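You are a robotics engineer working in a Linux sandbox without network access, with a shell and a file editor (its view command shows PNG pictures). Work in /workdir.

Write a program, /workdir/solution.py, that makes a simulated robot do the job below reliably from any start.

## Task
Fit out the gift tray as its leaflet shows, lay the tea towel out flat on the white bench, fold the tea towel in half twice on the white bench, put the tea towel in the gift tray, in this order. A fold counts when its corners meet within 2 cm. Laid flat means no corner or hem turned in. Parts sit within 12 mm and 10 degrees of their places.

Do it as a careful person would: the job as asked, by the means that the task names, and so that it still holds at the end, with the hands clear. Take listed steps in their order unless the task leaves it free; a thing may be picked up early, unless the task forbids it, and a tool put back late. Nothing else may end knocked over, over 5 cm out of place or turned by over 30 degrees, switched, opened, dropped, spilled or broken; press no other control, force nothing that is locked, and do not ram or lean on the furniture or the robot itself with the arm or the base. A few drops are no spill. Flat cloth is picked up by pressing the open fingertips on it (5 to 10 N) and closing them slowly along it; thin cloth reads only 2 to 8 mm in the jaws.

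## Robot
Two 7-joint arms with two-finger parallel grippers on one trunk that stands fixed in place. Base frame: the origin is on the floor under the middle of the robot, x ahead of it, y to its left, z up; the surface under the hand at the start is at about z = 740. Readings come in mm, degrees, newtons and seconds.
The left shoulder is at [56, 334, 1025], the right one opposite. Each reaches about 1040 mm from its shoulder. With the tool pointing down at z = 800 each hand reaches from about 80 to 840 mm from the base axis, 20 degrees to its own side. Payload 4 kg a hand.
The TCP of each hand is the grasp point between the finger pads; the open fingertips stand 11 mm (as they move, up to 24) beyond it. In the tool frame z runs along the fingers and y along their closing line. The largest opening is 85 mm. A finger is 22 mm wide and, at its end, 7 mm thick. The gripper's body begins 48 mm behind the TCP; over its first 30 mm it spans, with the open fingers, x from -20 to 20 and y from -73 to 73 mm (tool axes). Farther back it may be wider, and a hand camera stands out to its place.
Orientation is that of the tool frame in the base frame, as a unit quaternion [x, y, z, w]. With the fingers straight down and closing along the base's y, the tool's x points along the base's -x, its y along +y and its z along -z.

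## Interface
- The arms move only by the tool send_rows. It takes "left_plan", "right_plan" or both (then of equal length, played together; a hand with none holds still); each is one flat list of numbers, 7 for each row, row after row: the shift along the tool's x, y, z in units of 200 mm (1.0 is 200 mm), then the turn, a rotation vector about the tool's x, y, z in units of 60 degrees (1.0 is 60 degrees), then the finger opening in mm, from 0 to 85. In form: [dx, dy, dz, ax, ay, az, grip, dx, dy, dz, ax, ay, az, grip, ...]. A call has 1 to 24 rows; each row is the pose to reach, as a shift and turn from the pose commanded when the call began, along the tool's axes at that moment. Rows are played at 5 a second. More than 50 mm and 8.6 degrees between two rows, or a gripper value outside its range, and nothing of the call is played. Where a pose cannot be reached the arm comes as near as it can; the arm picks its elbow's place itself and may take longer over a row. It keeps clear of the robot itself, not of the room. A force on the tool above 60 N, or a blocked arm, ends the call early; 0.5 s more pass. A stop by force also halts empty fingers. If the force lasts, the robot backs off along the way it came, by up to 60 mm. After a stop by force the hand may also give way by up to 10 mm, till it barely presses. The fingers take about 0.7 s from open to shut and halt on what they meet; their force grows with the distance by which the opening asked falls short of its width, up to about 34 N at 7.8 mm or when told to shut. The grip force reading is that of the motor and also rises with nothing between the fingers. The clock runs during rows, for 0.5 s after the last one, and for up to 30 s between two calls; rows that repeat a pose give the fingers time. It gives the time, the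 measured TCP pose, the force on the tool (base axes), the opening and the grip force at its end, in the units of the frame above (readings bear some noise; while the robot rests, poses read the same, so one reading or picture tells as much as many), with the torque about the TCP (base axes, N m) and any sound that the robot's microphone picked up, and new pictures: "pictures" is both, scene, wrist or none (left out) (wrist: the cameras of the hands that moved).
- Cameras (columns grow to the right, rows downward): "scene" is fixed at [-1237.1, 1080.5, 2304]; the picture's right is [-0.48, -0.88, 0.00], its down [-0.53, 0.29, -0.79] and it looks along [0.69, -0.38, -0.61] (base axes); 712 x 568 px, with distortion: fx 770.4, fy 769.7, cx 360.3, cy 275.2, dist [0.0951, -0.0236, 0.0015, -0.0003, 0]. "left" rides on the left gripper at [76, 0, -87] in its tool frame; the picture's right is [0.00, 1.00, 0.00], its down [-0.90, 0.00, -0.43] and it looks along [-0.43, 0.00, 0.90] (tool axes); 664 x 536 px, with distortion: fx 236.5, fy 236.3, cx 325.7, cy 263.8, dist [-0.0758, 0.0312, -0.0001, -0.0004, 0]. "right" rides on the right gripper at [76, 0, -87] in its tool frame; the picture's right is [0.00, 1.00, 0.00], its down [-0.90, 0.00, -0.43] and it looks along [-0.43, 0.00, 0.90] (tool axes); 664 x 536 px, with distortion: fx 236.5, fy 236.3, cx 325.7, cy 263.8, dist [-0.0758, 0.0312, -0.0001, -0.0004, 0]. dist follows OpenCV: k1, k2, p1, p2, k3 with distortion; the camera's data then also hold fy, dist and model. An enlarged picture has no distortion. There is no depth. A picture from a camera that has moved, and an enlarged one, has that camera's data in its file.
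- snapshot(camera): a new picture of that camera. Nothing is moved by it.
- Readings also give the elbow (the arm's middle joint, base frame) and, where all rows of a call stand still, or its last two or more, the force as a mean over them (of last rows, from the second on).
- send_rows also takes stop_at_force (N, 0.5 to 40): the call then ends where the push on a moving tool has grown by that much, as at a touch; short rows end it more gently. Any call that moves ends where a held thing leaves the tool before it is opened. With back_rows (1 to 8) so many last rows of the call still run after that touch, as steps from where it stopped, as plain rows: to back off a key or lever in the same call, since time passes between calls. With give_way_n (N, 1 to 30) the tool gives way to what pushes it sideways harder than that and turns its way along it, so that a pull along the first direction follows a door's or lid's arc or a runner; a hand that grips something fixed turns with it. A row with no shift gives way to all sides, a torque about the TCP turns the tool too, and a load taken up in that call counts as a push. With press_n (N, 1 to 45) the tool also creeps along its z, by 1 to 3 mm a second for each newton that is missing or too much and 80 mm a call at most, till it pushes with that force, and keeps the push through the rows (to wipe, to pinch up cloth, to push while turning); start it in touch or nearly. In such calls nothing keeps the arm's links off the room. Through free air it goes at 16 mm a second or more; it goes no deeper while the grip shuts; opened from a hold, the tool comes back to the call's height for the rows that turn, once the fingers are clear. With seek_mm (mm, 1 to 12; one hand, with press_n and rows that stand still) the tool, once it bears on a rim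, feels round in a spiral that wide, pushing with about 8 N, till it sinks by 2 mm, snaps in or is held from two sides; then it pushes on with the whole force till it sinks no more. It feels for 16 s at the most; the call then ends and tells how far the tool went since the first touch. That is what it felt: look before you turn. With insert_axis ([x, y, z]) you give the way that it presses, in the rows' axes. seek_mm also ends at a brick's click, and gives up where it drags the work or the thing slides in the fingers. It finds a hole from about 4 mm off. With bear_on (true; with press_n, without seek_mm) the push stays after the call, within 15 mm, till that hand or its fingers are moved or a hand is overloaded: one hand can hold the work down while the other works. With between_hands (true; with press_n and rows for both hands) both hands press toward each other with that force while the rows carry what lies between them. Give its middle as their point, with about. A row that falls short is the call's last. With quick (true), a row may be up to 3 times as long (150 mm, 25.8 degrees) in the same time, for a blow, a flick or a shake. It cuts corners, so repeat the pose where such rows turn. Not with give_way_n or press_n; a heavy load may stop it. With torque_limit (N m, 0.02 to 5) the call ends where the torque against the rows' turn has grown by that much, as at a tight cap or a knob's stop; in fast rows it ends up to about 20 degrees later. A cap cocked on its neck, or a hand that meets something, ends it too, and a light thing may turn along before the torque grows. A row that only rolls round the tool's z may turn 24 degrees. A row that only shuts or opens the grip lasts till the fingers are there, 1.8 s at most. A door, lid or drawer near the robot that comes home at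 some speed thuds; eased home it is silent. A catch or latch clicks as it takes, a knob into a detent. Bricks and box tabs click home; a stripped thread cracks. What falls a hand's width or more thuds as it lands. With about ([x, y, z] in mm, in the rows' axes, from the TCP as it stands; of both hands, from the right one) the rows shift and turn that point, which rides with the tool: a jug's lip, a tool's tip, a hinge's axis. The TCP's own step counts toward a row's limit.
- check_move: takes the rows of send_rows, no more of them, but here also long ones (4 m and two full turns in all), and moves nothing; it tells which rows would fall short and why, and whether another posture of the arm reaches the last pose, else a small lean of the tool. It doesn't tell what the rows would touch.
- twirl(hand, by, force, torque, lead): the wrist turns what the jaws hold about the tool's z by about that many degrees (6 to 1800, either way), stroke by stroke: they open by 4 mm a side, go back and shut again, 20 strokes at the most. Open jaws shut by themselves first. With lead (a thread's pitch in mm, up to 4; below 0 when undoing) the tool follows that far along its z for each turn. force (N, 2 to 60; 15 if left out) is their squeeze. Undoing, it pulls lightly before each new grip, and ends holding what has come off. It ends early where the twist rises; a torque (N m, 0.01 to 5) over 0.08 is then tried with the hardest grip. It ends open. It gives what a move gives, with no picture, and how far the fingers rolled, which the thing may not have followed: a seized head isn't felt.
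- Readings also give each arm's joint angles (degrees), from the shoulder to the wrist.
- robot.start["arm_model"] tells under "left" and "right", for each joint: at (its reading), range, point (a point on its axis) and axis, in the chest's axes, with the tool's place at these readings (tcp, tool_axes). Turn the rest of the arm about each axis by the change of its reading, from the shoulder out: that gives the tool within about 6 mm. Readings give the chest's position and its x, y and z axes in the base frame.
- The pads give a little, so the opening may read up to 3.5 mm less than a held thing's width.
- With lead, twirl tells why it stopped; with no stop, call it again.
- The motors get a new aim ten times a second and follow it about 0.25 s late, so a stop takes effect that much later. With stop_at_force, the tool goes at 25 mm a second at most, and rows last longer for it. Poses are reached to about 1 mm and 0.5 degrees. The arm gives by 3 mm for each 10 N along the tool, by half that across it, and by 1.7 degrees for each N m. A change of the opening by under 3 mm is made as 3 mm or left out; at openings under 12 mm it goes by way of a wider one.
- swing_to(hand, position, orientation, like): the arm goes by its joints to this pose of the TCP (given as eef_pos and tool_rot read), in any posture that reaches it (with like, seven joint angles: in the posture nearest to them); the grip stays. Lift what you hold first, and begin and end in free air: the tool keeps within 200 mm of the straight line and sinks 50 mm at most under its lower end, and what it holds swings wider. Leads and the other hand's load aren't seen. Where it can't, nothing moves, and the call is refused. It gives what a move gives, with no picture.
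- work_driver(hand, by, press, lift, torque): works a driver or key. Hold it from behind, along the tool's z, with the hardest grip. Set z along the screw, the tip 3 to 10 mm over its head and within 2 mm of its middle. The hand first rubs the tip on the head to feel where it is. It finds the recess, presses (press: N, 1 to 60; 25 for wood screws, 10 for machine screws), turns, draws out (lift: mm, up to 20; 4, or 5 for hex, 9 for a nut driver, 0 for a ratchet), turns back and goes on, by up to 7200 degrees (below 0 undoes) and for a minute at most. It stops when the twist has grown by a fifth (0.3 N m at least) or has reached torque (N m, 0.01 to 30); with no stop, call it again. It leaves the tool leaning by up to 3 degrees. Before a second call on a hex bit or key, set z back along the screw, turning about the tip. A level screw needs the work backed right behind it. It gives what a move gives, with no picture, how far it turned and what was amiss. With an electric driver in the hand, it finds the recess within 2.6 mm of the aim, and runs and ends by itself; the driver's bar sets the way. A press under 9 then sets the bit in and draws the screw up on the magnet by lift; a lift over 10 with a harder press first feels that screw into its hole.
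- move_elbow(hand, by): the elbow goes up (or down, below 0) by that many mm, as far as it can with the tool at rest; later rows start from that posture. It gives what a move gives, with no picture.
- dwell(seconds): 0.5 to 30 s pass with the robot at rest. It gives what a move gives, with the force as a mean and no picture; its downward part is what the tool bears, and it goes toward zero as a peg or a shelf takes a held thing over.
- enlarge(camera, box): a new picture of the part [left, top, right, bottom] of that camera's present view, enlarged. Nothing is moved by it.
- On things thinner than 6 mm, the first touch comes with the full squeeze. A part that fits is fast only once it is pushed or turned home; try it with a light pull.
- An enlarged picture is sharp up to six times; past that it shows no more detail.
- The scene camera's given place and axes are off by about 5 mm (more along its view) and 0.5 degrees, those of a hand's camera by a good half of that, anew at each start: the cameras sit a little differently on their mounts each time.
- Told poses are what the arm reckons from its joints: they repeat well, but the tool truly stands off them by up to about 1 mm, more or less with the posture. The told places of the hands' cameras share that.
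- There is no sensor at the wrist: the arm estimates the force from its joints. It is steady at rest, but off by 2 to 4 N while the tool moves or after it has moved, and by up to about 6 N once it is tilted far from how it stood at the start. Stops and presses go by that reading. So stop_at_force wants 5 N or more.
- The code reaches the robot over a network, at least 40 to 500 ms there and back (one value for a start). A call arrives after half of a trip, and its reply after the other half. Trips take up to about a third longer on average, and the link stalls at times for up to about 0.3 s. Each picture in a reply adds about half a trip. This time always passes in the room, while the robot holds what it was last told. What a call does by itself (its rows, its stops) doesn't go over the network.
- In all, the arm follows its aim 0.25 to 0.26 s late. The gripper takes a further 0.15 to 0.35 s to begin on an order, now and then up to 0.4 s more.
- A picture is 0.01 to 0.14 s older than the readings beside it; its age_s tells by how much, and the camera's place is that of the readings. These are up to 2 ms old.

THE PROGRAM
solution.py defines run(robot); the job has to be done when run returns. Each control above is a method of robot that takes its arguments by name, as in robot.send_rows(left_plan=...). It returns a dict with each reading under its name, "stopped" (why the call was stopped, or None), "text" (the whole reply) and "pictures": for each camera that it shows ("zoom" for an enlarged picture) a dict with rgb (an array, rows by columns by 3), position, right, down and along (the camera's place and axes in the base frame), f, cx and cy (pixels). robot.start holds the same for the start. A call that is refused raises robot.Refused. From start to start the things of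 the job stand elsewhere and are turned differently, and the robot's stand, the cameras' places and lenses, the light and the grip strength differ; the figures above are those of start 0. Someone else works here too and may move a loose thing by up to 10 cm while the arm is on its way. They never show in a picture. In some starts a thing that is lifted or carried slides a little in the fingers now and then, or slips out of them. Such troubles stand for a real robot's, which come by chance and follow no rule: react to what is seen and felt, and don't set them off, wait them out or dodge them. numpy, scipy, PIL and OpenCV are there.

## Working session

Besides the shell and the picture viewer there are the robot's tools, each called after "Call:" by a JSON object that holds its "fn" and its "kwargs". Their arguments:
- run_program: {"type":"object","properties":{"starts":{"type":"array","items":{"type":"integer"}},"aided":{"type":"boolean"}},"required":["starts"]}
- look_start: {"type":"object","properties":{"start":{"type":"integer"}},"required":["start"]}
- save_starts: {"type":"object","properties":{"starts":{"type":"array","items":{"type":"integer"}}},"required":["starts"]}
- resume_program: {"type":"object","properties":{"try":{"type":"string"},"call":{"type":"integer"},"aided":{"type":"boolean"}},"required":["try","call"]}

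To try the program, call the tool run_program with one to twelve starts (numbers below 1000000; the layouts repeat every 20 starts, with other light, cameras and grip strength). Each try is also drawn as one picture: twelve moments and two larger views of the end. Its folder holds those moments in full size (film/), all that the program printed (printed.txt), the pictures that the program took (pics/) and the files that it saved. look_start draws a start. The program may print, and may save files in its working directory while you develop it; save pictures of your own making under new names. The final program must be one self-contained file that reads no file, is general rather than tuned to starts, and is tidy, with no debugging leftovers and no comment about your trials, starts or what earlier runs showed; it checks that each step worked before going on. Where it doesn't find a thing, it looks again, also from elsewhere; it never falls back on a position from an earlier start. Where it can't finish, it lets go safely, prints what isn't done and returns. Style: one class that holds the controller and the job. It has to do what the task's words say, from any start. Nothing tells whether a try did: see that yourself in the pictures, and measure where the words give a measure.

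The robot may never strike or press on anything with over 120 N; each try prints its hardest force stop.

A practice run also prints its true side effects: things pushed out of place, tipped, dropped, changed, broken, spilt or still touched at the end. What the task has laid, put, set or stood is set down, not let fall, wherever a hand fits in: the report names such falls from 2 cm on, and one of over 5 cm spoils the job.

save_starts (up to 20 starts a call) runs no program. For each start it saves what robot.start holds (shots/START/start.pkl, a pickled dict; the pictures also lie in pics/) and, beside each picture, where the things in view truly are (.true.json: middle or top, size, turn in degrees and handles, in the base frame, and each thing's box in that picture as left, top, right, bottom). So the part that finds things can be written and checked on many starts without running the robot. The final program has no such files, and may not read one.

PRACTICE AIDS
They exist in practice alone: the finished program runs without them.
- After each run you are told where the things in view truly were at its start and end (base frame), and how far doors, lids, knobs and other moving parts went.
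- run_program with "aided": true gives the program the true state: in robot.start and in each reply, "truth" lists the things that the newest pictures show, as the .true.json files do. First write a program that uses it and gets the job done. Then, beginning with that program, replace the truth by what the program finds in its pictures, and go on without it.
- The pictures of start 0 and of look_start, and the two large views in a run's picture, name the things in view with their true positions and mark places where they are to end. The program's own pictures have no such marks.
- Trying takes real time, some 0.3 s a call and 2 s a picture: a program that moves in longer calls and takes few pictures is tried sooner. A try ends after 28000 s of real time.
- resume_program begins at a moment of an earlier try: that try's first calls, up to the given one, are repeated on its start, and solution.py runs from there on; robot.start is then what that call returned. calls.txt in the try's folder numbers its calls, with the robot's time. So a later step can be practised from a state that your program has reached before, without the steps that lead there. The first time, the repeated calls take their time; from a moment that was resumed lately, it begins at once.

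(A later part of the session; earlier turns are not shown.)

```bash
cd /workdir/dev; cat p/3towel.py | sed -n '421,1000p'
```

```text
        raise Stuck("the tea towel isn't laid flat")

    # Folding the towel and putting it away

    def look_folded(self):
        cloth, stripes, _ = self.look()
        return cloth[cloth[:, 1] > self.side + 24], stripes

    def look_in_tray(self):
        """Looks for the towel in the tray's wide bay, where it has to lie clear of the divider."""
        pic, local, axes = self.view_tray(), raster((0, -32), (138, 108), 1.5), (heading(self.skew), heading(self.skew + 90))
        inside = (np.abs(local) < TRAY / 2 - 2).all(-1) & (local[..., 1] < SLOT - 3)
        cloth, stripes, _ = towel_in(pic, self.tray + local @ axes, inside, TRAY_FLOOR + 6, 0.145)
        if not len(cloth) or np.sum((cloth - self.tray) @ axes[1] > SLOT - 6) > 20 or not self.divider_shows(pic):
            raise Stuck("the tea towel doesn't lie flat in the gift tray")
        return cloth, stripes

    def bring_in_reach(self, corners, marks):
        """Draws the flat towel toward the tray till the right hand can pinch its middle; tells where its corners then count."""
        middles = corners.mean(1)
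        way = next((way for way in range(0, 130, 10) if self.touching('right', middles[1] - (0, way - 8), [180])), 0)
        if not way:
            return corners
        inside = self.edge + vec(75, self.depth(200) - 65)
        self.stroke({hand: self.touching(hand, (np.clip(x, *inside), y - 45), [270], 30) for hand, (x, y) in zip(HANDS, middles)},
                    {hand: (0, -way - 14) for hand in HANDS}, 8)
        return followed(corners, marks, self.look()[2])

    def lay_folded(self, x, hang, end):
        """Lets the towel hang by that much from the held line, and trails it onto the bench with the fold at y = end."""
        self.carry_line([(x, 330, 0, hang + 35, 60), (x, 410, 0, hang + 18, 70)])
        self.settle()
        self.carry_line([(x, 295, 0, hang - 22, 65), (x, end + 40, 0, 25, 50), (x, end, 0, 9, 50)])
        self.open_fingers(HANDS, 31)
        self.move(self.line_ways([(x, end - 22, 0, 40, 48), (x, end - 22, 0, 140, 25)]))

    def fold_once(self, corners, marks):
        """Lifts the flat towel by the middles of its long hems and lays it down doubled, the fold toward the tray."""
        corners = self.bring_in_reach(corners, marks)
        yaw = bearing((corners[:, 0] - corners[:, 1]).sum(0)) + 90
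        self.pinch({hand: self.touching(hand, middle, [yaw]) for hand, middle in zip(HANDS, corners.mean(1))}, 11)
        self.take_line()
        self.carry_line([(*self.line(), 60, 22)])
        self.span = max(self.span, self.stretch(self.span + 10))
        self.lay_folded(min(172, self.depth(100) - 166, self.depth(370) - 166), 200, 125)

    def doubled(self):
        """Checks the first fold by its outline; gives the places that the towel covers."""
        cloth, _ = self.look_folded()
        _, size, _, gap = oblong(cloth)
        if not (-12 < size[0] - DOUBLED[0] < self.leeway - 8.5 and -8 < size[1] - DOUBLED[1] < self.leeway - 8 and gap < 25):
            raise Stuck("the doubled tea towel's corners don't meet")
        return cloth

    def drawn_in(self, hem, turn):
        """By how much the left hand's pinch has shortened the doubled towel's outline along its short hems."""
        places = hem + raster((0, -28), (185, 12), 1) @ (heading(turn), heading(turn + 90))
        stripes = purple(tints(self.picture('left'), places, BENCH + 3, 0.8))
        rows = np.flatnonzero(stripes.mean(1) > 0.3)
        return TOWEL[0] - 2 * STRIPE + 6 - np.ptp(rows) if len(rows) else 0

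    def pinch_doubled(self, cloth):
        """Pinches up the doubled towel at the ends of its middle line, till the lower layer comes along at the hems too."""
        middle, _, turn, _ = oblong(cloth)
        out = heading(turn + 90)
        along = (cloth[np.abs((cloth - middle) @ heading(turn)) < 25] - middle) @ out
        hem, fold = middle + np.percentile(along, 99.7) * out, middle + np.percentile(along, 0.3) * out
        poses = {'right': self.touching('right', fold + 10 * out, [270 + turn])}
        for inset, force in ((20, 11), (23, 15), (14, 11), (20, 15)):
            touch = self.touching('left', hem - inset * out, [270 + turn], 50, 18)
            self.pinch(dict(poses, left=touch), force)
            if self.drawn_in(hem, turn) > 22 and self.width('left') < 7.5:
                return self.take_line()
            self.go('left', (touch[0] - 3 * touch[1][:, 2], touch[1]))
            self.play({'left': [self.shifted('left', 0, opening) for opening in (0, 0, 0, 12, 25, 38, 50, 50, 50)]}, press_n=4)
            poses = {}
        raise Stuck("the doubled tea towel's lower layer doesn't come along")

    def fold_again(self):
        """Turns the doubled towel, held by its middle line, and lays it down with the new fold toward the tray."""
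        start, x = self.line(), np.clip(self.depth(200) - 190, 135, 200)
        self.carry_line([(*(start + share * ((x, 110, 0) - start)), 190, 25 * share) for share in np.linspace(0, 1, 7)])
        self.lay_folded(x, 150, 150)

    def even_up(self, look, surface):
        """Draws the top layer of the folded towel till its corner meets the others; gives the places that the towel covers."""
        for last in (False, False, False, True):
            cloth, stripes = look()
            corner, way, lack = quarter(cloth, stripes)
            excess = oblong(cloth)[1] - FOLDED
            if excess.max() > 30 or excess.min() < -14:
                break
            miss = np.hypot(max(abs(lack[0]), excess[0]), max(lack[1], excess[1] - 5))
            if miss < 9 or (last or lack[1] < 8) and miss < self.leeway:
                return cloth
            if last or lack[1] < 8:
                break
            self.tug(corner - 20 * heading(way) - STRIPE * heading(way + 90), (lack - (0, 2)) @ (heading(way), heading(way + 90)), surface)
        raise Stuck("the folded tea towel's corners don't meet")

    def tug(self, place, shift, surface):
        """Draws the top layer along with a light touch of the shut fingers."""
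        at, axes = eased('left', *pose(vec(place, surface + 6), 180), free=self.off_leaflet)
        self.go('left', (at + 60 * UP, axes, 0), (at + 15 * UP, axes), rest=1)
        self.go('left', (at, axes), (at + vec(shift, 0), axes), (at + vec(shift, 12), axes), step=6)
        self.go('left', self.shifted('left', 70 * UP))

    def grip_fold(self, cloth, depth=26):
        """Holds the folded towel down beside its last fold with one finger of each hand, while the other turns the fold up."""
        middle, _, turn, _ = oblong(cloth)
        along, out, opening, poses = heading(turn), heading(turn + 90), depth + 12, {}
        for hand in HANDS:
            place = middle + SIDE[hand] * 86 * along
            fold = np.percentile((cloth[np.abs((cloth - place) @ along) < 14] - place) @ out, 0.5)
            poses[hand] = (*pose(vec(place + (fold + depth - opening / 2) * out, BENCH + 9), 180 + turn, 0, 7), opening)
        self.press(poses, 8)
        shares = vec(np.linspace(0, 1, 8)[1:], 1, 1)
        self.play({hand: [self.shifted(hand, -self.axes[hand][:, 1] * min(share * opening, opening - 8) / 2, opening * (1 - share))
                          for share in shares] for hand in HANDS}, press_n=8)
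        self.take_line(7)

    def lift_fold(self):
        self.carry_line([(*self.line(), 25, 7), (*(self.line() + (0, 45, 0)), 85, 10)])

    def leave_fold(self):
        """Lets the fold sink away from the finger that stays over the layers."""
        across = vec(heading(self.line()[2] + 90), 0)
        rows = ((0, 0, 0), (4, 0, 14), (8, 0, 22), (11, 0, 28), (11, 0, 28), (11, 10, 28), (11, 35, 28), (11, 65, 28), (11, 95, 28))
        self.play({hand: [self.shifted(hand, z * UP - y * across, opening) for y, z, opening in rows] for hand in HANDS})

    def stow(self, hang):
        """Draws the folded towel, which hangs by that much, over the boxes into the tray's wide bay."""
        end = 42 - hang
        self.carry_line([(*self.line(), hang + 100, 35)] + [
            (*(self.in_tray(0, y, 0) - self.spot(0, 0))[:2], self.skew, height, roll) for y, height, roll in (
                (215, hang + 100, 15), (190, hang + 28, 15), (end + 175, hang + 29, 15), (end + 108, 47 + 0.55 * hang, 10),
                (end + 43, 55, 3), (end, 15, 0))])

    def fetch(self):
        """If the towel lies in the tray, takes it out by one of its butterflies and lays it on the bench."""
        pic, places = self.view_tray(), raster(self.tray, TRAY / 2, 1.5)
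        printed = places[ndimage.binary_opening(green(tints(pic, places, TRAY_FLOOR + 12, 0.8)), iterations=2)]
        if not len(printed):
            return
        place = printed[np.argmin(np.linalg.norm(printed - self.in_tray(0, -32, 0)[:2], axis=1))]
        self.go('left', (*pose(vec(place, PART_TOP + 25), 180), 50))
        self.go('left', pose(vec(place, TRAY_FLOOR), 180), step=12, stop_at_force=12)
        self.play({'left': [self.shifted('left', 0)] * 4}, press_n=8)
        if self.nip(['left']):
            raise Stuck("the tea towel wasn't pinched up")
        self.go('left', self.shifted('left', 330 * UP))
        self.unfurl()

    # The job

    def fit_out(self):
        """Puts into the tray those of the leaflet's parts that don't show at their places."""
        pic = self.view_tray()
        if not self.divider_shows(pic):
            self.fit_in_divider()
        for colour in BOXES:
            if not self.box_shows(pic, colour):
                self.fit_in_box(colour)

    def fold_and_stow(self):
        """One go at the towel; raises Stuck as soon as a step hasn't come out well enough."""
        self.done = 1
        hems, marks = self.spread()
        self.done, self.leeway = 2, np.interp(self.reply['t'], (PATIENCE / 3, PATIENCE), (15, 19))
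        self.fold_once(np.array([ends(hem) for hem in hems]), marks)
        self.pinch_doubled(self.doubled())
        self.fold_again()
        cloth = self.even_up(self.look_folded, BENCH)
        self.done = 3
        self.put_away(cloth)
        self.even_up(self.look_in_tray, TRAY_FLOOR)
        self.done = 4

    def put_away(self, cloth):
        self.view_tray()
        self.grip_fold(cloth)
        self.lift_fold()
        self.stow(130)
        self.leave_fold()

    def work(self):
        self.survey()
        self.fit_out()
        self.measure_bench()
        while self.done < len(STEPS):
            try:
                if self.done:
                    self.fetch()
                    self.fit_out()
                self.fold_and_stow()
            except Stuck as trouble:
                self.note(trouble)
                self.put_down()
                if self.reply['t'] > PATIENCE:
                    raise
```

```bash
cd /workdir/dev; cat g7.py; cat fbase.py; cat dbg.py; cat mk.sh; cat ed1.py
```

```text
LIMIT = 3400
trace('fetch')
class X(T):
    def snap(self, tag, *hands):
        for h in hands: self.robot.tag = tag; self.robot.enlarge(camera=h, box=[206, 180, 446, 360])
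    def offs(self, order, n=2):
        c = self.tc(); return ' '.join(ints(c[a, :n] - c[b, :n]) for a, b in order)
    def worst(self, order=None):
        c = self.tc(); return max(np.linalg.norm(c[a] - c[b]) for a, b in order or self.one + self.two)
    def stack(self, n=2):
        c = self.tc(); return ints(c[self.layers[1:], :n] - c[self.layers[0], :n])
    def ws(self): return 'w %.1f %.1f' % (self.width('left'), self.width('right'))
    def drawn_in(self, hem, turn):
        r = super().drawn_in(hem, turn); c = self.tc(); w = [np.linalg.norm(c[a] - c[b]) for a, b in self.two]
        print('#%d TRIAL' % self.robot.calls, 'seen %d' % r, ints(w), self.ws())
        return r
    def cut(self, point):
        g = self.corner_cut(point); c = self.tc(); k = np.argmin(np.linalg.norm(c[:, :2] + self.spot(0, 0)[:2] - point, axis=1))
        return g, '#%d c%d cut %.1f z%d off %s' % (self.robot.calls, k, g, c[k, 2], ints(c[k, :2] + self.spot(0, 0)[:2] - point))
    def inspect(self, hems):
        cloth = self.last[0]
        for k, hand in ((1, 'left'), (0, 'left'), (0, 'right'), (1, 'right')):
                corner, row = hem_corners(cloth, hems[k])[0][hand], 'FN'[k]
                g, s = self.cut(corner[0]); z = int(s.split(' z')[1].split()[0])
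                if g > 4 or z > 4:
                    self.iron(corner); s += '  IRONED ' + self.cut(corner[0])[1]
                print('   CORNER', row + hand[0].upper(), s)
    def look(self, hand='left', leaflet=False):
        self.last = super().look(hand, leaflet); return self.last
    def report(self, tag, look):
        try: cloth, stripes = look(); seen = 'excess ' + ints(oblong(cloth)[1] - FOLDED); seen += ' lack ' + ints(quarter(cloth, stripes)[2])
        except Stuck as e: cloth, seen = None, 'REFUSED'
        print(tag, '#%d t%d' % (self.robot.calls, self.robot.t), 'worst %d' % self.worst(), 'stack', self.stack(), 'z', ints(self.tc()[self.layers, 2]), 'bottom', ints(self.tc()[self.layers[0], :2] + self.spot(0, 0)[:2] - self.tray), 'top %d' % (self.true('tea towel')['top_z'] - 740), seen)
        if cloth is None or self.worst() > 50: raise Stuck('worn')
        return cloth
    def lay_down(self, x, hang, end):
        self.carry_line([(x, 330, 0, hang + 35, 60), (x, 410, 0, hang + 18, 70)])
        self.settle(); self.snap('hang', 'left'); print('      hang', self.ws(), self.stack(3), 'length %d' % (self.over('left')[2] - self.tc()[self.layers[0], 2]))
        self.carry_line([(x, 295, 0, hang - 22, 65), (x, end + 40, 0, 25, 50), (x, end, 0, 9, 50)])
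    def regrip(self, x, end):
        o = (30, 42)[self.rng.integers(2)]; deeper = (0, 4)[self.rng.integers(2)]; w = self.ws()
        start = {h: (self.at[h].copy(), self.axes[h], self.axes[h][:, 1] * np.sign(self.axes[h][2, 1])) for h in HANDS}
        def rows(os, d): return {h: [(at + up * v / 2 + vec(0, d, 0), axes, v) for v in os] for h, (at, axes, up) in start.items()}
        self.play(rows([o / 3, o * 2 / 3, o, o, o], 0)); self.settle(); self.snap('open', 'left', 'right'); s = self.stack(3)
        self.play(rows([o, o * .75, o / 2, o / 4, 0, 0, 0], deeper)); self.snap('shut', 'left')
        print('#%d KEEP o%d d%d' % (self.robot.calls, o, deeper), w, '->', self.ws(), 'on bench', s)
        self.carry_line([(x, end + 40, 0, 30, 50), (x, 243, 0, 125, 45), (x, 270, 0, 185, 45)])
    def relay(self, x, hang):
        self.carry_line([(x, 330, 0, hang + 50, 50), (x, 410, 0, hang + 32, 55)]); self.settle(); self.snap('hang', 'left')
        print('      hang', self.ws(), self.stack(3), 'length %d' % (self.over('left')[2] - self.tc()[self.layers[0], 2]))
        end = 263 - hang
        self.carry_line([(x, end + hang + 15, 0, hang - 10, 45), (x, end + 0.33 * hang, 0, 0.38 * hang, 8), (x, end, 0, 11, 0)])
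    def pinch_packet(self, cloth):
        middle, _, turn, _ = oblong(cloth); along, out, poses = heading(turn), heading(turn + 90), {}
        kind, o = (('par', 60), ('par', 80), ('perp', 44))[self.rng.integers(3)]; slant = (0, 10)[self.rng.integers(2)] * (kind == 'par'); force = (10, 16)[self.rng.integers(2)]
        for hand in HANDS:
            place = middle + (SIDE[hand] * 82 - 4) * along if kind == 'par' else middle + SIDE[hand] * 78 * along
            fold = np.percentile((cloth[np.abs((cloth - place) @ along) < 14] - place) @ out, 0.5)
            at = place + (fold + (12 + o / 2 if kind == 'par' else 13)) * out
            poses[hand] = (*pose(vec(at, BENCH + 5), (180 if kind == 'par' else 270) + turn), o)
        s = vec(slant * out, 0)
        if not self.move({h: [(at + 75 * UP - s, axes, o), (at + 22 * UP - s, axes)] for h, (at, axes, o) in poses.items()}): raise Stuck('not down')
        self.move({h: [(at, axes)] for h, (at, axes, o) in poses.items()}, step=8)
        self.play({h: [self.shifted(h, 0)] * 6 for h in HANDS}, press_n=force); self.snap('down', 'left'); z = [self.over(h)[2] for h in HANDS]; s0 = self.stack()
        self.play({h: [self.shifted(h, 0, o * k) for k in vec(np.linspace(1, 0, 2 + o // 9)[1:], 0, 0)] for h in HANDS}, press_n=force); w = self.ws()
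        self.play({h: [self.shifted(h, height * UP) for height in (2.5, 2.5, 2.5, 8, 16, 25)] for h in HANDS}); self.snap('shut', 'left', 'right')
        print('#%d PINCH %s o%d slant%d f%d z%s' % (self.robot.calls, kind, o, slant, force, ints(z)), 'pressed', s0, w, '->', self.ws(), self.stack())
        self.take_line(); self.kind, self.o = kind, o
        hang = 144 - o if kind == 'par' else 132
        self.carry_line([(*(self.line() + (0, 0.3 * hang, 0)), 0.65 * hang, 10)])
        return hang
    def unpinch(self):
        push = self.rng.integers(2); o = self.o; across = vec(heading(self.line()[2] + 90), 0); line = vec(heading(self.line()[2]), 0)
        away = {h: -across if self.kind == 'par' else SIDE[h] * line for h in HANDS}; os = vec(0, np.linspace(0, o, 2 + o // 10), o)
        self.play({h: [self.shifted(h, away[h] * v / 2 * (1 if self.kind == 'par' else 0.5) - push * 4 * UP, v) for v in os] for h in HANDS}, **(dict(press_n=4) if push else {}))
        self.move({h: [self.shifted(h, z * UP) for z in (15, 45, 110)] for h in HANDS}); return 'push%d' % push
    def fold_and_stow(self):
        self.done = 1
        hems, marks = self.spread(); corners = np.array([ends(hem) for hem in hems]); c = self.tc()
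        k = [[np.argmin(np.linalg.norm(c[:, :2] + self.spot(0, 0)[:2] - p, axis=1)) for p in row] for row in corners]   # [far, near][left, right]
        self.one = [(k[0][1], k[0][0]), (k[1][1], k[1][0])]; self.two = [(k[1][0], k[0][0]), (k[1][1], k[0][1])]
        self.layers = [k[0][0], k[0][1], k[1][1], k[1][0]]
        print('FLAT t%d foot' % self.robot.t, self.foot * (100, 1), self.true('tea towel')['lies_open'])
        self.inspect(hems); hems = sorted(self.look()[1][:2], key=lambda s: -s[:, 0].mean()); corners = np.array([ends(hem) for hem in hems])
        self.fold_once(corners, self.last[2])
        cloth, _ = self.look_folded(); _, size, _, gap = oblong(cloth)
        print('FOLD1 t%d' % self.robot.t, size, 'gap %d' % gap, 'true', self.offs(self.one))
        if self.worst(self.one) > 32: raise Stuck('fold 1 bad')
        self.view_tray(); self.pinch_doubled(cloth)
        start, x = self.line(), np.clip(self.depth(200) - 190, 135, 200)
        self.carry_line([(*(start + share * ((x, 110, 0) - start)), 190, 25 * share) for share in np.linspace(0, 1, 7)])
        self.lay_down(x, 150, 128); route = self.rng.integers(5)
        if route < 3:
            self.regrip(x, 128)
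            if route == 0: self.stow(136); self.leave_fold(); self.report('STOWED keep', self.look_in_tray); self.done = 3; return
            self.relay(x, 136); self.leave_fold(); cloth = self.report('RELAID keep', self.look_folded)
        else:
            self.open_fingers(HANDS, 31); self.move(self.line_ways([(x, 106, 0, 40, 48), (x, 106, 0, 140, 25)]))
            cloth = self.report('FOLD2', self.look_folded)
        for n in range(3):
            self.relay(x, self.pinch_packet(cloth)); cloth = self.report('RELAID ' + self.unpinch(), self.look_folded)
        self.stow(self.pinch_packet(cloth)); self.done = 3; self.report('STOWED ' + self.unpinch(), self.look_in_tray)
        if time.time() - T0 > LIMIT - 600: raise SystemExit
def run(robot):
    j = X(robot); j.rng = np.random.default_rng(int(j.at['left'][0] * 10 + j.at['right'][1] * 1000) % 100000)
    try: j.work()
    except SystemExit: pass
    except Exception:
        import traceback; print(traceback.format_exc()[-1500:])
T0, LIMIT = time.time(), 2700
def pairs(c): return [int(np.linalg.norm(c[i] - c[j])) for i, j in ((0, 1), (3, 2), (0, 3), (1, 2), (0, 2), (1, 3))]
def ints(a): return str(np.round(np.array(a, float)).astype(int).tolist()).replace(' ', '')
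class T(Dbg):
    fails = 0
    def note(self, e):
        print('#%d t%d !! %s' % (self.robot.calls, self.robot.t, e)); self.fails += 1
        if self.fails > 14: raise SystemExit
    def tc(self): return np.array(self.true('tea towel')['own_corners']) - self.spot(0, 0)
    def joints(self, h): return h[0] + ints(self.reply[h + '_joint angles'])
    def look(self, hand='left', leaflet=False):
        cloth, stripes, marks = super().look(hand, leaflet); m, s, a, g = oblong(cloth); t = self.true('tea towel'); c = self.tc()
        print('#%d t%d look%s' % (self.robot.calls, self.robot.t, hand[0]), ints(s), 'a%.0f' % a, ['%d/%d' % (extent(p), flaw(cloth, p)) for p in sorted(stripes[:2], key=lambda p: -p[:, 0].mean()) if extent(p) > 100],
              'n' + ints(narrowing(stripes[:2])) if len(stripes) > 1 and extent(stripes[1]) > 280 else '', 'm%d' % len(marks), '|', t['lies_open'], ints(c), ints(pairs(c)))
        return cloth, stripes, marks
    def press(self, poses, force):
        super().press(poses, force); self.z = {h: self.over(h)[2] for h in poses}
    def play(self, paths, **o):
        r = super().play(paths, **o)
        if o.get("press_n", 0) > 6: self.w = {h: self.width(h) for h in HANDS}
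        return r
    def nip(self, hands, force=8):
        r = super().nip(hands, force)
        print('#%d   pinch' % self.robot.calls, *['%s %s y%d l%d z%.0f w%.1f>%.1f' % (h[0], ints(self.over(h)[:2]), self.yaw.get(h, 0) % 360, np.degrees(np.arccos(min(1, -self.axes[h][2, 2]))), getattr(self, 'z', {}).get(h, 0), self.w[h], self.width(h)) for h in hands])
        return r
    def swing(self, hand, at, axes, like=None):
        r = super().swing(hand, at, axes, like)
        if not r or like is not None and np.abs(np.subtract(like, self.reply[hand + '_joint angles'])).max() > 35: print('      swing', r, self.joints(hand))
        return r
    def lowest_point(self, holder):
        p = super().lowest_point(holder)
        c = self.tc() + self.spot(0, 0); low = c[np.argmin(c[:, 2])]
        print('#%d t%d  low' % (self.robot.calls, self.robot.t), holder[0], 'z%d' % self.tip(holder)[2], 'err', None if p is None else ints(p - low), ints(low - self.tip(holder)))
        return p
    def take_lowest(self, holder, height):
        r = super().take_lowest(holder, height)
        print('#%d   grab L%d' % (self.robot.calls, r), 'w%.1f' % self.width(OTHER[holder])); return r
    def stretch(self, b):
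        a = self.apart(); r = super().stretch(b); print('      stretch %d -> %d' % (a, r)); return r
    def lay_by_hem(self, way):
        print('      LAY', way); super().lay_by_hem(way)
    def stroke(self, poses, drags, force=5):
        print('      STROKE', sys._getframe(1).f_code.co_name, *[h[0] + ints(p[0][:2] - self.spot(0, 0)[:2]) + '+' + ints(drags[h]) for h, p in poses.items() if p]); super().stroke(poses, drags, force)
    def make_room(self):
        print('      MAKE ROOM', self.foot * (100, 1)); super().make_room()

import pickle, time, sys
np.set_printoptions(precision=1, suppress=True, linewidth=200)
LOG = open('log.txt', 'w')
_print = print
def print(*a):
    _print(*a, file=LOG, flush=True)
SHORT = {'purple card divider': 'div', 'pink notelet box': 'pink', 'blue seal box': 'blue', 'yellow peg box': 'yellow', 'gift tray': 'tray', 'tea towel': 'towel', 'gift set leaflet': 'leaflet', 'gift parts board': 'board'}
class Spy:
    def __init__(self, robot):
        self.r = robot; self.start = robot.start; self.Refused = robot.Refused; self.truth = {}; self.n = 0; self.tag = ''; self.calls = 0; self.job = None; self.t = 0
        self.take(robot.start)
    def take(self, r):
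        self.t = r.get('t', self.t)
        for t in r.get('truth') or []:
            if 'centre' in t:
                o = self.truth.get(t['name'])
                if o and t['name'] != 'tea towel' and (np.linalg.norm(np.subtract(o['centre'], t['centre'])) > 2.5 or abs(o.get('tilt', 0) - t.get('tilt', 0)) > 2):
                    print('      [%s %s y%d t%d]' % (SHORT.get(t['name']), np.array(t['centre'], int), t.get('yaw', 0), t.get('tilt', 0)))
                self.truth[t['name']] = t
    def __getattr__(self, name):
        f = getattr(self.r, name)
        def call(**k):
            try: r = f(**k)
            except self.Refused as e:
                print('   refused', name, str(e)[:200]); raise
            self.take(r); self.calls += 1
            if time.time() - T0 > LIMIT: print("TIME UP"); raise SystemExit
            if r.get('stopped'): print('   #%d stopped:' % self.calls, r['stopped'][:110].split("; the comm")[0][8:])
            for cam, p in (r.get('pictures') or {}).items():
                self.n += 1
                q = dict(p); q['rgb'] = cv2.imencode('.jpg', np.ascontiguousarray(p['rgb']), [cv2.IMWRITE_JPEG_QUALITY, 98, cv2.IMWRITE_JPEG_SAMPLING_FACTOR, cv2.IMWRITE_JPEG_SAMPLING_FACTOR_444])[1]
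                keep = {a: b for a, b in vars(self.job).items() if a not in ('robot', 'reply')}
                pickle.dump(dict(pic=q, truth=dict(self.truth), tag=self.tag, args=k, job=keep, call=self.calls), open('cap%03d_%s.pkl' % (self.n, self.tag), 'wb'))
            return r
        return call
def brief(x):
    if isinstance(x, (tuple, list)): return '(' + ' '.join(brief(y) for y in x) + ')'
    if isinstance(x, dict): return '{..}' if 'rgb' in x or len(x) > 4 else '{' + ' '.join('%s:%s' % (k[0], brief(v)) for k, v in x.items()) + '}'
    if isinstance(x, np.ndarray): return str(x) if x.size < 5 else 'R(y%.1f t%.0f)' % (bearing(x[:, 0]), np.degrees(np.arccos(min(1, abs(x[2, 2]))))) if x.shape == (3, 3) else str(x.round().astype(int).tolist()) if x.size <= 12 else 'arr'
    if isinstance(x, (float, np.floating)): return '%.1f' % x
    return str(x)[:60]
class Dbg(GiftJob):
    def __init__(self, robot):
        super().__init__(Spy(robot)); self.robot.job = self
    def true(self, name): return self.robot.truth.get(name)
    def picture(self, hand, box=None):
        f = sys._getframe(1)
        while f.f_code.co_name in ('view', '<listcomp>', 'traced', 'overviews'): f = f.f_back
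        self.robot.tag = f.f_code.co_name.replace('_', '')
        return super().picture(hand, box)
    def scene(self, tag):
        self.robot.tag = tag; self.robot.snapshot(camera='scene')
    def show(self, tag, h):
        s = self.reply
        print('#%d' % self.robot.calls, tag, 't', s['t'], h[0], self.tip(h).round(1), 'F', s[h + '_wrist_force'], 'w', s[h + '_grip_width'], 'gf', s[h + '_grasp_force'])
    def play(self, paths, **o):
        ok = super().play(paths, **o)
        if not ok and not self.reply['stopped']:
            for h, p in paths.items(): print('   #%d short' % self.robot.calls, h, self.at[h].round(), 'for', p[-1][0].round(), np.round(self.reply[h + '_joint angles']))
        return ok
    def corners(self):
        t = self.true('tea towel')
        if not t: return
        c = np.array(t['own_corners'])
        print('     true', c.astype(int).tolist(), t['lies_open'], 'top', t['top_z'])
        return c
def trace(*names):
    for n in names:
        def make(n):
            f = getattr(Dbg, n)
            def traced(self, *a, **k):
                r = f(self, *a, **k)
                print('#%d t%d' % (self.robot.calls, self.robot.t), n, brief(a)[:110], '->', brief(r)[:150], *(('tray', self.tray, brief(self.skew)) if n in ('rim_seen', 'survey') else ()))
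                return r
            setattr(Dbg, n, traced)
        make(n)
T0, LIMIT = time.time(), 2400
#!/bin/bash
cd /workdir/dev; cat p/[0-8]*.py dbg.py "$@" > ../solution.py; python3 -c "compile(open('../solution.py').read(),'s','exec')"
import re
def sub(f, a, b):
    s = open(f).read(); assert s.count(a) == 1, (f, a[:60], s.count(a)); open(f, 'w').write(s.replace(a, b))
def between(f, a, b, new):
    s = open(f).read(); i = s.index(a); j = s.index(b, i) if b else len(s); open(f, 'w').write(s[:i] + new + s[j:])
H, M, R, W = 'p/0head.py', 'p/1move.py', 'p/2tray.py', 'p/3towel.py'
```

```bash
cd /workdir/dev; cat p/0head.py | head -330
```

```text
"""Fits out the gift tray, then spreads the tea towel, folds it twice and lays it in the tray.

Lengths are in mm and angles in degrees, in the robot's base frame.
"""
import re

import cv2
import numpy as np
from scipy import ndimage
from scipy.optimize import least_squares
from scipy.spatial import cKDTree
from scipy.spatial.transform import Rotation

UP = np.array([0.0, 0.0, 1.0])
HANDS = ('left', 'right')
SIDE, OTHER = {'left': 1, 'right': -1}, {'left': 'right', 'right': 'left'}
SHOULDER = {'left': np.array([60.0, 330.0, 1025.0]), 'right': np.array([60.0, -330.0, 1025.0])}
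UPPER_ARM, FOREARM, HAND = 421.0, 314.0, 310.0
TIP = 23.5
CAMERA = np.array([76.0, 0.0, -87.0])
# Parts of a hand camera's view; the fingers hide what lies under row 290.
VIEW, WIDE, CLOSE, BROAD = (160, 0, 500, 290), (180, 0, 664, 290), (190, 20, 470, 290), (120, 0, 532, 290)

BENCH = 740.0
TRAY, TRAY_FLOOR, RIM, SLOT = 264.0, 744.0, 770.0, 70.0
DIVIDER, PART_HEIGHT, BOX_WIDTH, PART_TOP = 263.0, 42.0, 50.0, 787.0
# The leaflet's boxes in its order: length, place along the narrow bay, and where the bay has room to lower it.
BOXES = {'pink': (110.0, 76.0, (55.0, 102.5)), 'blue': (75.0, -17.5, (-40.0, 102.5)), 'yellow': (65.0, -92.0, (-90.0, 104.0))}
BOX_ROW, BOX_GRIP = 104.5, 33.0
TOWEL, DOUBLED, FOLDED, STRIPE = (313.0, 433.0), (313.0, 216.0), (215.0, 160.0), 18.0
# For each hand: where the towel hangs from it, the other hand's bearing and joints when it reaches for the towel,
# and how far aside that hand looks from, so as to have the bare wall behind the towel.
HANGING = {'left': ((550, 300), 55, (55, 30, 0, 130, 0, -70, 0), (145, 60)),
           'right': ((520, 200), -65, (-90, 62, -65, 113, -35, 58, 125), (55, -55))}
EYE, HIGHEST = 1005.0, 1525.0
FACING = {'left': 120.0, 'right': 270.0}
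STEPS = ('fit out the gift tray', 'lay the tea towel out flat', 'fold it in half twice', 'put it in the gift tray')
PATIENCE = 6000.0  # seconds, after which nothing is begun anew
# Warmth and greenness against the white bench.
HUE = {'pink': (0.03, -0.11), 'blue': (-0.22, -0.02), 'yellow': (0.24, 0.075)}
BLEACHED = (0.135, 0.088)  # yellow in strong light


class Stuck(Exception):
    """A step can't be finished."""


def vec(*parts):
    return np.hstack(parts).astype(float)


def unit(v):
    return np.asarray(v, float) / max(np.linalg.norm(v), 1e-9)


def heading(degrees):
    return vec(np.cos(np.radians(degrees)), np.sin(np.radians(degrees)))


def bearing(v):
    return np.degrees(np.arctan2(v[1], v[0]))


def wrapped(angle, middle=0.0, period=360.0):
    return middle + (angle - middle + period / 2) % period - period / 2


def turned(vector):
    return Rotation.from_rotvec(vector, degrees=True).as_matrix()


def downward(yaw, lean=0.0, roll=0.0):
    """Tool axes for fingers pointing down; lean tips them about their closing line, roll along it."""
    return Rotation.from_euler('ZYX', [yaw, 180 - lean, roll], degrees=True).as_matrix()


def pose(tip, yaw, lean=0.0, roll=0.0):
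    """Tool pose that puts the shut fingertips at tip."""
    axes = downward(yaw, lean, roll)
    return vec(tip) - TIP * axes[:, 2], axes


def camera_pose(place, z, yaw):
    return vec(place, z) - downward(yaw) @ CAMERA, downward(yaw)


def level(at, way, back=0.0):
    """Pose with the fingers level and the camera above them, that far short of at."""
    return at - back * vec(heading(way), 0), downward(180 + way, -90)


PARKED = {'left': pose((350, 680, 1050), 180), 'right': pose((420, -340, 1000), 180)}


def posture(hand, at, axes):
    """Where wrist and elbow are, from the shoulder, with the elbow as high as it goes."""
    wrist = at - HAND * axes[:, 2] - SHOULDER[hand]
    line, span = unit(wrist), np.clip(np.linalg.norm(wrist), 200, 730)
    foot = (UPPER_ARM ** 2 - FOREARM ** 2 + span ** 2) / (2 * span)
    return wrist, foot * line + np.sqrt(UPPER_ARM ** 2 - foot ** 2) * unit(UP - line[2] * line)


def strain(hand, at, axes, reach=685):
    """How far a pose lies outside of what the arm reaches at ease with its elbow up; 0 inside."""
    wrist, elbow = posture(hand, at, axes)
    span, bend = np.linalg.norm(wrist), np.degrees(np.arccos(np.clip(unit(wrist - elbow) @ axes[:, 2], -1, 1)))
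    cramp = max(0, 70 - elbow[:2] @ unit(wrist[:2])) / 3 + max(0, 175 - np.linalg.norm((wrist + SHOULDER[hand] - SHOULDER[OTHER[hand]])[:2]))
    return abs(span - np.clip(span, 285, reach)) + cramp + 2 * max(0, bend - 104)


def twist(hand, at, axes):
    """How far the wrist is turned from the middle of its range."""
    return wrapped(bearing((axes[0, 0] - axes[1, 1], axes[1, 0] + axes[0, 1])) - bearing(at - SHOULDER[hand]))


def turn_between(hand, start, goal):
    """The turn about the vertical, the way round that the wrist can go, and the tilt left over in the tool's axes."""
    yaw = np.subtract(*[bearing(at - SHOULDER[hand]) + twist(hand, at, axes) for at, axes, _ in (goal, start)])
    yaw = wrapped(yaw) if abs(wrapped(yaw)) < 45 else yaw
    return yaw, Rotation.from_matrix(start[1].T @ turned(-yaw * UP) @ goal[1]).as_rotvec(degrees=True)


def tilted(at, axes, turn, pivot=None):
    """The pose turned about the fingertips or a pivot."""
    pivot = at + TIP * axes[:, 2] if pivot is None else pivot
    return pivot + turned(turn) @ (at - pivot), turned(turn) @ axes


def eased(hand, at, axes, pivot=None, free=lambda at, axes: True):
    """The pose tilted to or from the shoulder by as little as arm and room need."""
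    hinge = vec(heading(bearing(at - SHOULDER[hand]) - 90), 0)
    tried = []
    for tilt in sorted(range(-50, 71), key=abs):
        trial = tilted(at, axes, tilt * hinge, pivot)
        tried.append((strain(hand, *trial) + 15 * (not free(*trial)), trial))
        if not tried[-1][0]:
            break
    return min(tried, key=lambda entry: entry[0])[1]


def reaching(hand, tip, yaw):
    return eased(hand, *pose(tip, yaw))


def hull(opening):
    """The hand's outermost points in the tool's frame: fingertips, knuckles, body and camera."""
    rings = ((0, 11, opening / 2 + 7, 21), (0, 14, opening / 2 + 24, -22), (0, 20, opening / 2 + 38, -48), (76, 22, 26, -72))
    return np.array([(middle + i * x, j * y, z) for middle, x, y, z in rings for i in (-1, 1) for j in (-1, 1)])


def lift(points, z):
    return np.concatenate([points, np.broadcast_to(z, points.shape[:-1])[..., None]], -1)


def raster(centre, half, step):
    """Places on a grid round centre, x along the rows and y along the columns."""
    lines = [c + np.arange(-h, h + 1e-6, step) for c, h in zip(centre, np.broadcast_to(half, 2))]
    return np.stack(np.meshgrid(*lines, indexing='ij'), -1)


def project(pic, points):
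    rays = points - pic['position']
    depth = np.maximum(rays @ pic['along'], 1e-3)
    x, y = rays @ pic['right'] / depth, rays @ pic['down'] / depth
    if 'dist' in pic:
        k1, k2, p1, p2, k3 = pic['dist']
        r2 = np.minimum(x * x + y * y, 4.0)
        scale = 1 + k1 * r2 + k2 * r2 ** 2 + k3 * r2 ** 3
        x, y = x * scale + 2 * p1 * x * y + p2 * (r2 + 2 * x * x), y * scale + p1 * (r2 + 2 * y * y) + 2 * p2 * x * y
    return np.stack([pic['f'] * x + pic['cx'], pic.get('fy', pic['f']) * y + pic['cy']], -1)


def sample(pic, places, z):
    """The picture's colours at a 2-D array of places; nan where they are out of view or behind the fingers."""
    uv = project(pic, lift(places, z)).astype(np.float32)
    rgb = cv2.remap(pic['rgb'].astype(np.float32), uv[..., 0], uv[..., 1], cv2.INTER_LINEAR)
    rows, columns = pic['rgb'].shape[:2]
    fingers = VIEW[3] if 'dist' in pic else rows - 1
    rgb[(uv < 0).any(-1) | (uv[..., 0] > columns - 1) | (uv[..., 1] > fingers)] = np.nan
    return rgb


def tints(pic, places, z, blur=0):
    """Warmth, greenness and lightness, as log ratios to the bench."""
    rgb = sample(pic, places, z)
    logs, clipped = np.log(rgb + 4) - pic['white'], rgb > 252
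    least = np.where(clipped, logs, -np.inf).max(-1, keepdims=True)
    sound = np.where(clipped, -np.inf, logs).max(-1, keepdims=True)
    logs = np.where(clipped, np.maximum(logs, np.where(np.isfinite(sound), sound, least)), logs)
    tint = np.float32(logs @ np.array([[1, -0.5, 1 / 3], [0, 1, 1 / 3], [-1, -0.5, 1 / 3]]))
    return cv2.GaussianBlur(tint, (0, 0), blur) if blur else tint


def bench_colour(pic):
    """The logarithms of the commonest bright colour in a wide view."""
    rgb = cv2.GaussianBlur(sample(pic, raster(pic['position'][:2], 450, 4), BENCH), (0, 0), 0.8).reshape(-1, 3)
    rgb = rgb[np.isfinite(rgb[:, 0])]
    level = np.percentile(rgb.mean(1), 70)
    logs = np.log(rgb[(rgb.mean(1) > 0.72 * level) & (rgb.max(1) <= max(250, np.percentile(rgb.max(1), 40)))] + 4)
    hues = logs - logs.mean(1, keepdims=True)
    white = np.median(hues, 0)
    for radius in (0.045, 0.03, 0.018, 0.018):
        away = np.linalg.norm(hues - white, axis=1)
        white = np.median(hues[away <= max(radius, away.min())], 0)
    return white + np.log(level + 4)


def likeness(tint, name, spread):
    hue = vec(HUE[name])
    depth = np.clip(tint[..., :2] @ hue / (hue @ hue), 1, 1.5)
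    away = np.linalg.norm(tint[..., :2] - depth[..., None] * hue, axis=-1) / spread
    if name == 'yellow':
        away = np.minimum(away, np.linalg.norm(tint[..., :2] - BLEACHED, axis=-1) / 0.06 + 2 * (tint[..., 2] < -0.25))
    return np.nan_to_num(np.exp(-away ** 2) * (tint[..., 2] > -0.8))


def beige(tint):
    return np.nan_to_num(np.clip((tint[..., 0] - 0.035) / 0.06, 0, 1) * (tint[..., 1] > -0.03) * (tint[..., 2] > -0.9))


def purple(tint):
    return (tint[..., 1] < -0.16) & (tint[..., 0] < 0.0)


def green(tint):
    return (tint[..., 1] > 0.17) & (tint[..., 0] < 0.25) & (tint[..., 2] > -1.1)


def best_rectangle(score, places, size, angles, rim, gap):
    """The rectangle with the most score just inside its outline and the least outside: contrast, centre, angle."""
    step = places[1, 0, 0] - places[0, 0, 0]
    around = raster((0, 0), step * np.ceil((np.hypot(*size) / 2 + rim + gap) / step), step)
    best = (-1.0, None, None)
    for angle in angles:
        out = np.maximum(np.abs(around @ heading(angle)) - size[0] / 2, np.abs(around @ heading(angle + 90)) - size[1] / 2)
        inner, outer = (out <= 0) & (out > -rim), (out > gap) & (out <= gap + rim)
        match = cv2.filter2D(np.float32(score), -1, np.float32(inner / inner.sum() - outer / outer.sum()),
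                             borderType=cv2.BORDER_CONSTANT)
        index = np.unravel_index(np.argmax(match), match.shape)
        if match[index] > best[0]:
            best = (float(match[index]), places[index], float(angle))
    return best


def outline(pic, centre, angle, size, z, span, pieces, strength):
    """Rows of x, y and side: where the colour's slope is strongest across each piece of a rectangle's sides."""
    found = []
    across = np.arange(-span - 2, span + 2.01, 0.25)
    for side in range(4):
        out, along = heading(angle + 90 * side), heading(angle + 90 * side + 90)
        middle = centre + out * size[side % 2] / 2
        cuts = np.linspace(-1, 1, pieces + 1) * (size[1 - side % 2] / 2 - span - 2)
        for a, b in zip(cuts, cuts[1:]):
            places = middle + np.linspace(a, b, 40)[:, None, None] * along + across[:, None] * out
            slope = ndimage.gaussian_filter1d(np.median(tints(pic, places, z), 0), 3, axis=0, order=1)[8:-8]
            if np.isfinite(slope).all() and strength(slope).max() > 1:
                found.append((*(middle + (a + b) / 2 * along + across[8 + np.argmax(strength(slope))] * out), side))
    return np.array(found).reshape(-1, 3)


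def misfit(points, sides, angle, size):
    """How far points, given from a rectangle's centre, lie outside their sides."""
    sides = sides.astype(int)
    out = np.array([heading(angle + 90 * side) for side in range(4)])[sides]
    return (points * out).sum(1) - np.asarray(size)[sides % 2] / 2


def corrected(pic, fix):
    """The picture with its camera shifted and turned along its own axes."""
    frame = np.column_stack([pic['right'], pic['down'], pic['along']])
    right, down, along = (frame @ turned(fix[3:])).T
    return dict(pic, position=pic['position'] + frame @ fix[:3], right=right, down=down, along=along)


def fit_rim(pic, centre, angle, whole):
    """Fits the inner edge of the tray's rim, all of it or only round the wide bay: centre, angle, edge points."""
    start = vec(centre, angle)
    for span in (16, 7, 3):
        points = outline(pic, centre, angle, (TRAY, TRAY), RIM, span, 6,
                         lambda slope: -slope[:, 0] * slope[:, 2].clip(0) / 4e-5)
        if not whole:
            points = points[(points[:, :2] - centre) @ heading(angle + 90) < SLOT - 15]

        def errors(x):
            return vec(misfit(points[:, :2] - x[:2], points[:, 2], x[2], (x[3], x[3])), (x[:3] - start) / 50,
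                       (x[3] - TRAY) * (0.02 if whole else 2))
        fit = least_squares(errors, vec(centre, angle, TRAY), loss='cauchy')
        centre, angle = fit.x[:2], fit.x[2]
    return centre, angle, points[np.abs(fit.fun[:-4]) < 1.5]


def calibrate(pics, centre, angle):
    """The camera's error on its mount, from views of the tray's rim at several turns of the hand."""
    rays = []
    for pic in pics:
        centre, angle, points = fit_rim(pic, centre, angle, True)
        frame = np.column_stack([pic['right'], pic['down'], pic['along']])
        rays.append(((lift(points[:, :2], RIM) - pic['position']) @ frame, points[:, 2]))

    def errors(x):
        parts = [x[:3] / 6, x[3:6] / 0.6]
        for pic, (local, sides) in zip(pics, rays):
            true = corrected(pic, x[:6])
            ways = local @ np.array([true['right'], true['down'], true['along']])
            hits = true['position'] + ways * (RIM - true['position'][2]) / ways[:, 2:]
            parts.append(misfit(hits[:, :2] - x[6:8], sides, x[8], (TRAY, TRAY)))
        return np.concatenate(parts)
    fit = least_squares(errors, vec(np.zeros(6), centre, angle), loss='soft_l1')
    return fit.x[:6], fit.x[6:8], fit.x[8], np.sum(np.abs(fit.fun[6:]) < 1)


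def spot_box(pic, colour, places, z, allowed=True):
    tint = tints(pic, places, z, 0.6)
    reach = int(8 / (places[1, 0, 0] - places[0, 0, 0])) | 1
    score = ndimage.grey_closing(likeness(tint, colour, 0.085), reach) * allowed
    return best_rectangle(score, places, (BOXES[colour][0], BOX_WIDTH), range(0, 180, 6), 10, 2)


def face_plane(pics, centre, aside):
    """The plane in which places round centre look alike in two views, as its height and slopes, and how alike."""
    def details(plane, blur):
        images = [sample(pic, centre + aside, plane[0] + aside @ plane[1:] / 50)[..., 1] for pic in pics]
        fine = [np.nan_to_num(ndimage.gaussian_laplace(np.log(image + 4.0), blur)).ravel() * blur ** 2 for image in images]
        return [detail / np.sqrt(detail @ detail + 2e-4 * detail.size) for detail in fine]
    plane = max((vec(z, 0, 0) for z in range(770, 842, 3)), key=lambda plane: np.dot(*details(plane, 4)))
    for blur in (5, 3, 1.7):
        plane += least_squares(lambda x: np.subtract(*details(plane + x - 1, blur)), np.ones(3), diff_step=0.3, max_nfev=12).x - 1
    return plane / (1, 50, 50), np.dot(*details(plane, 1.7))
```

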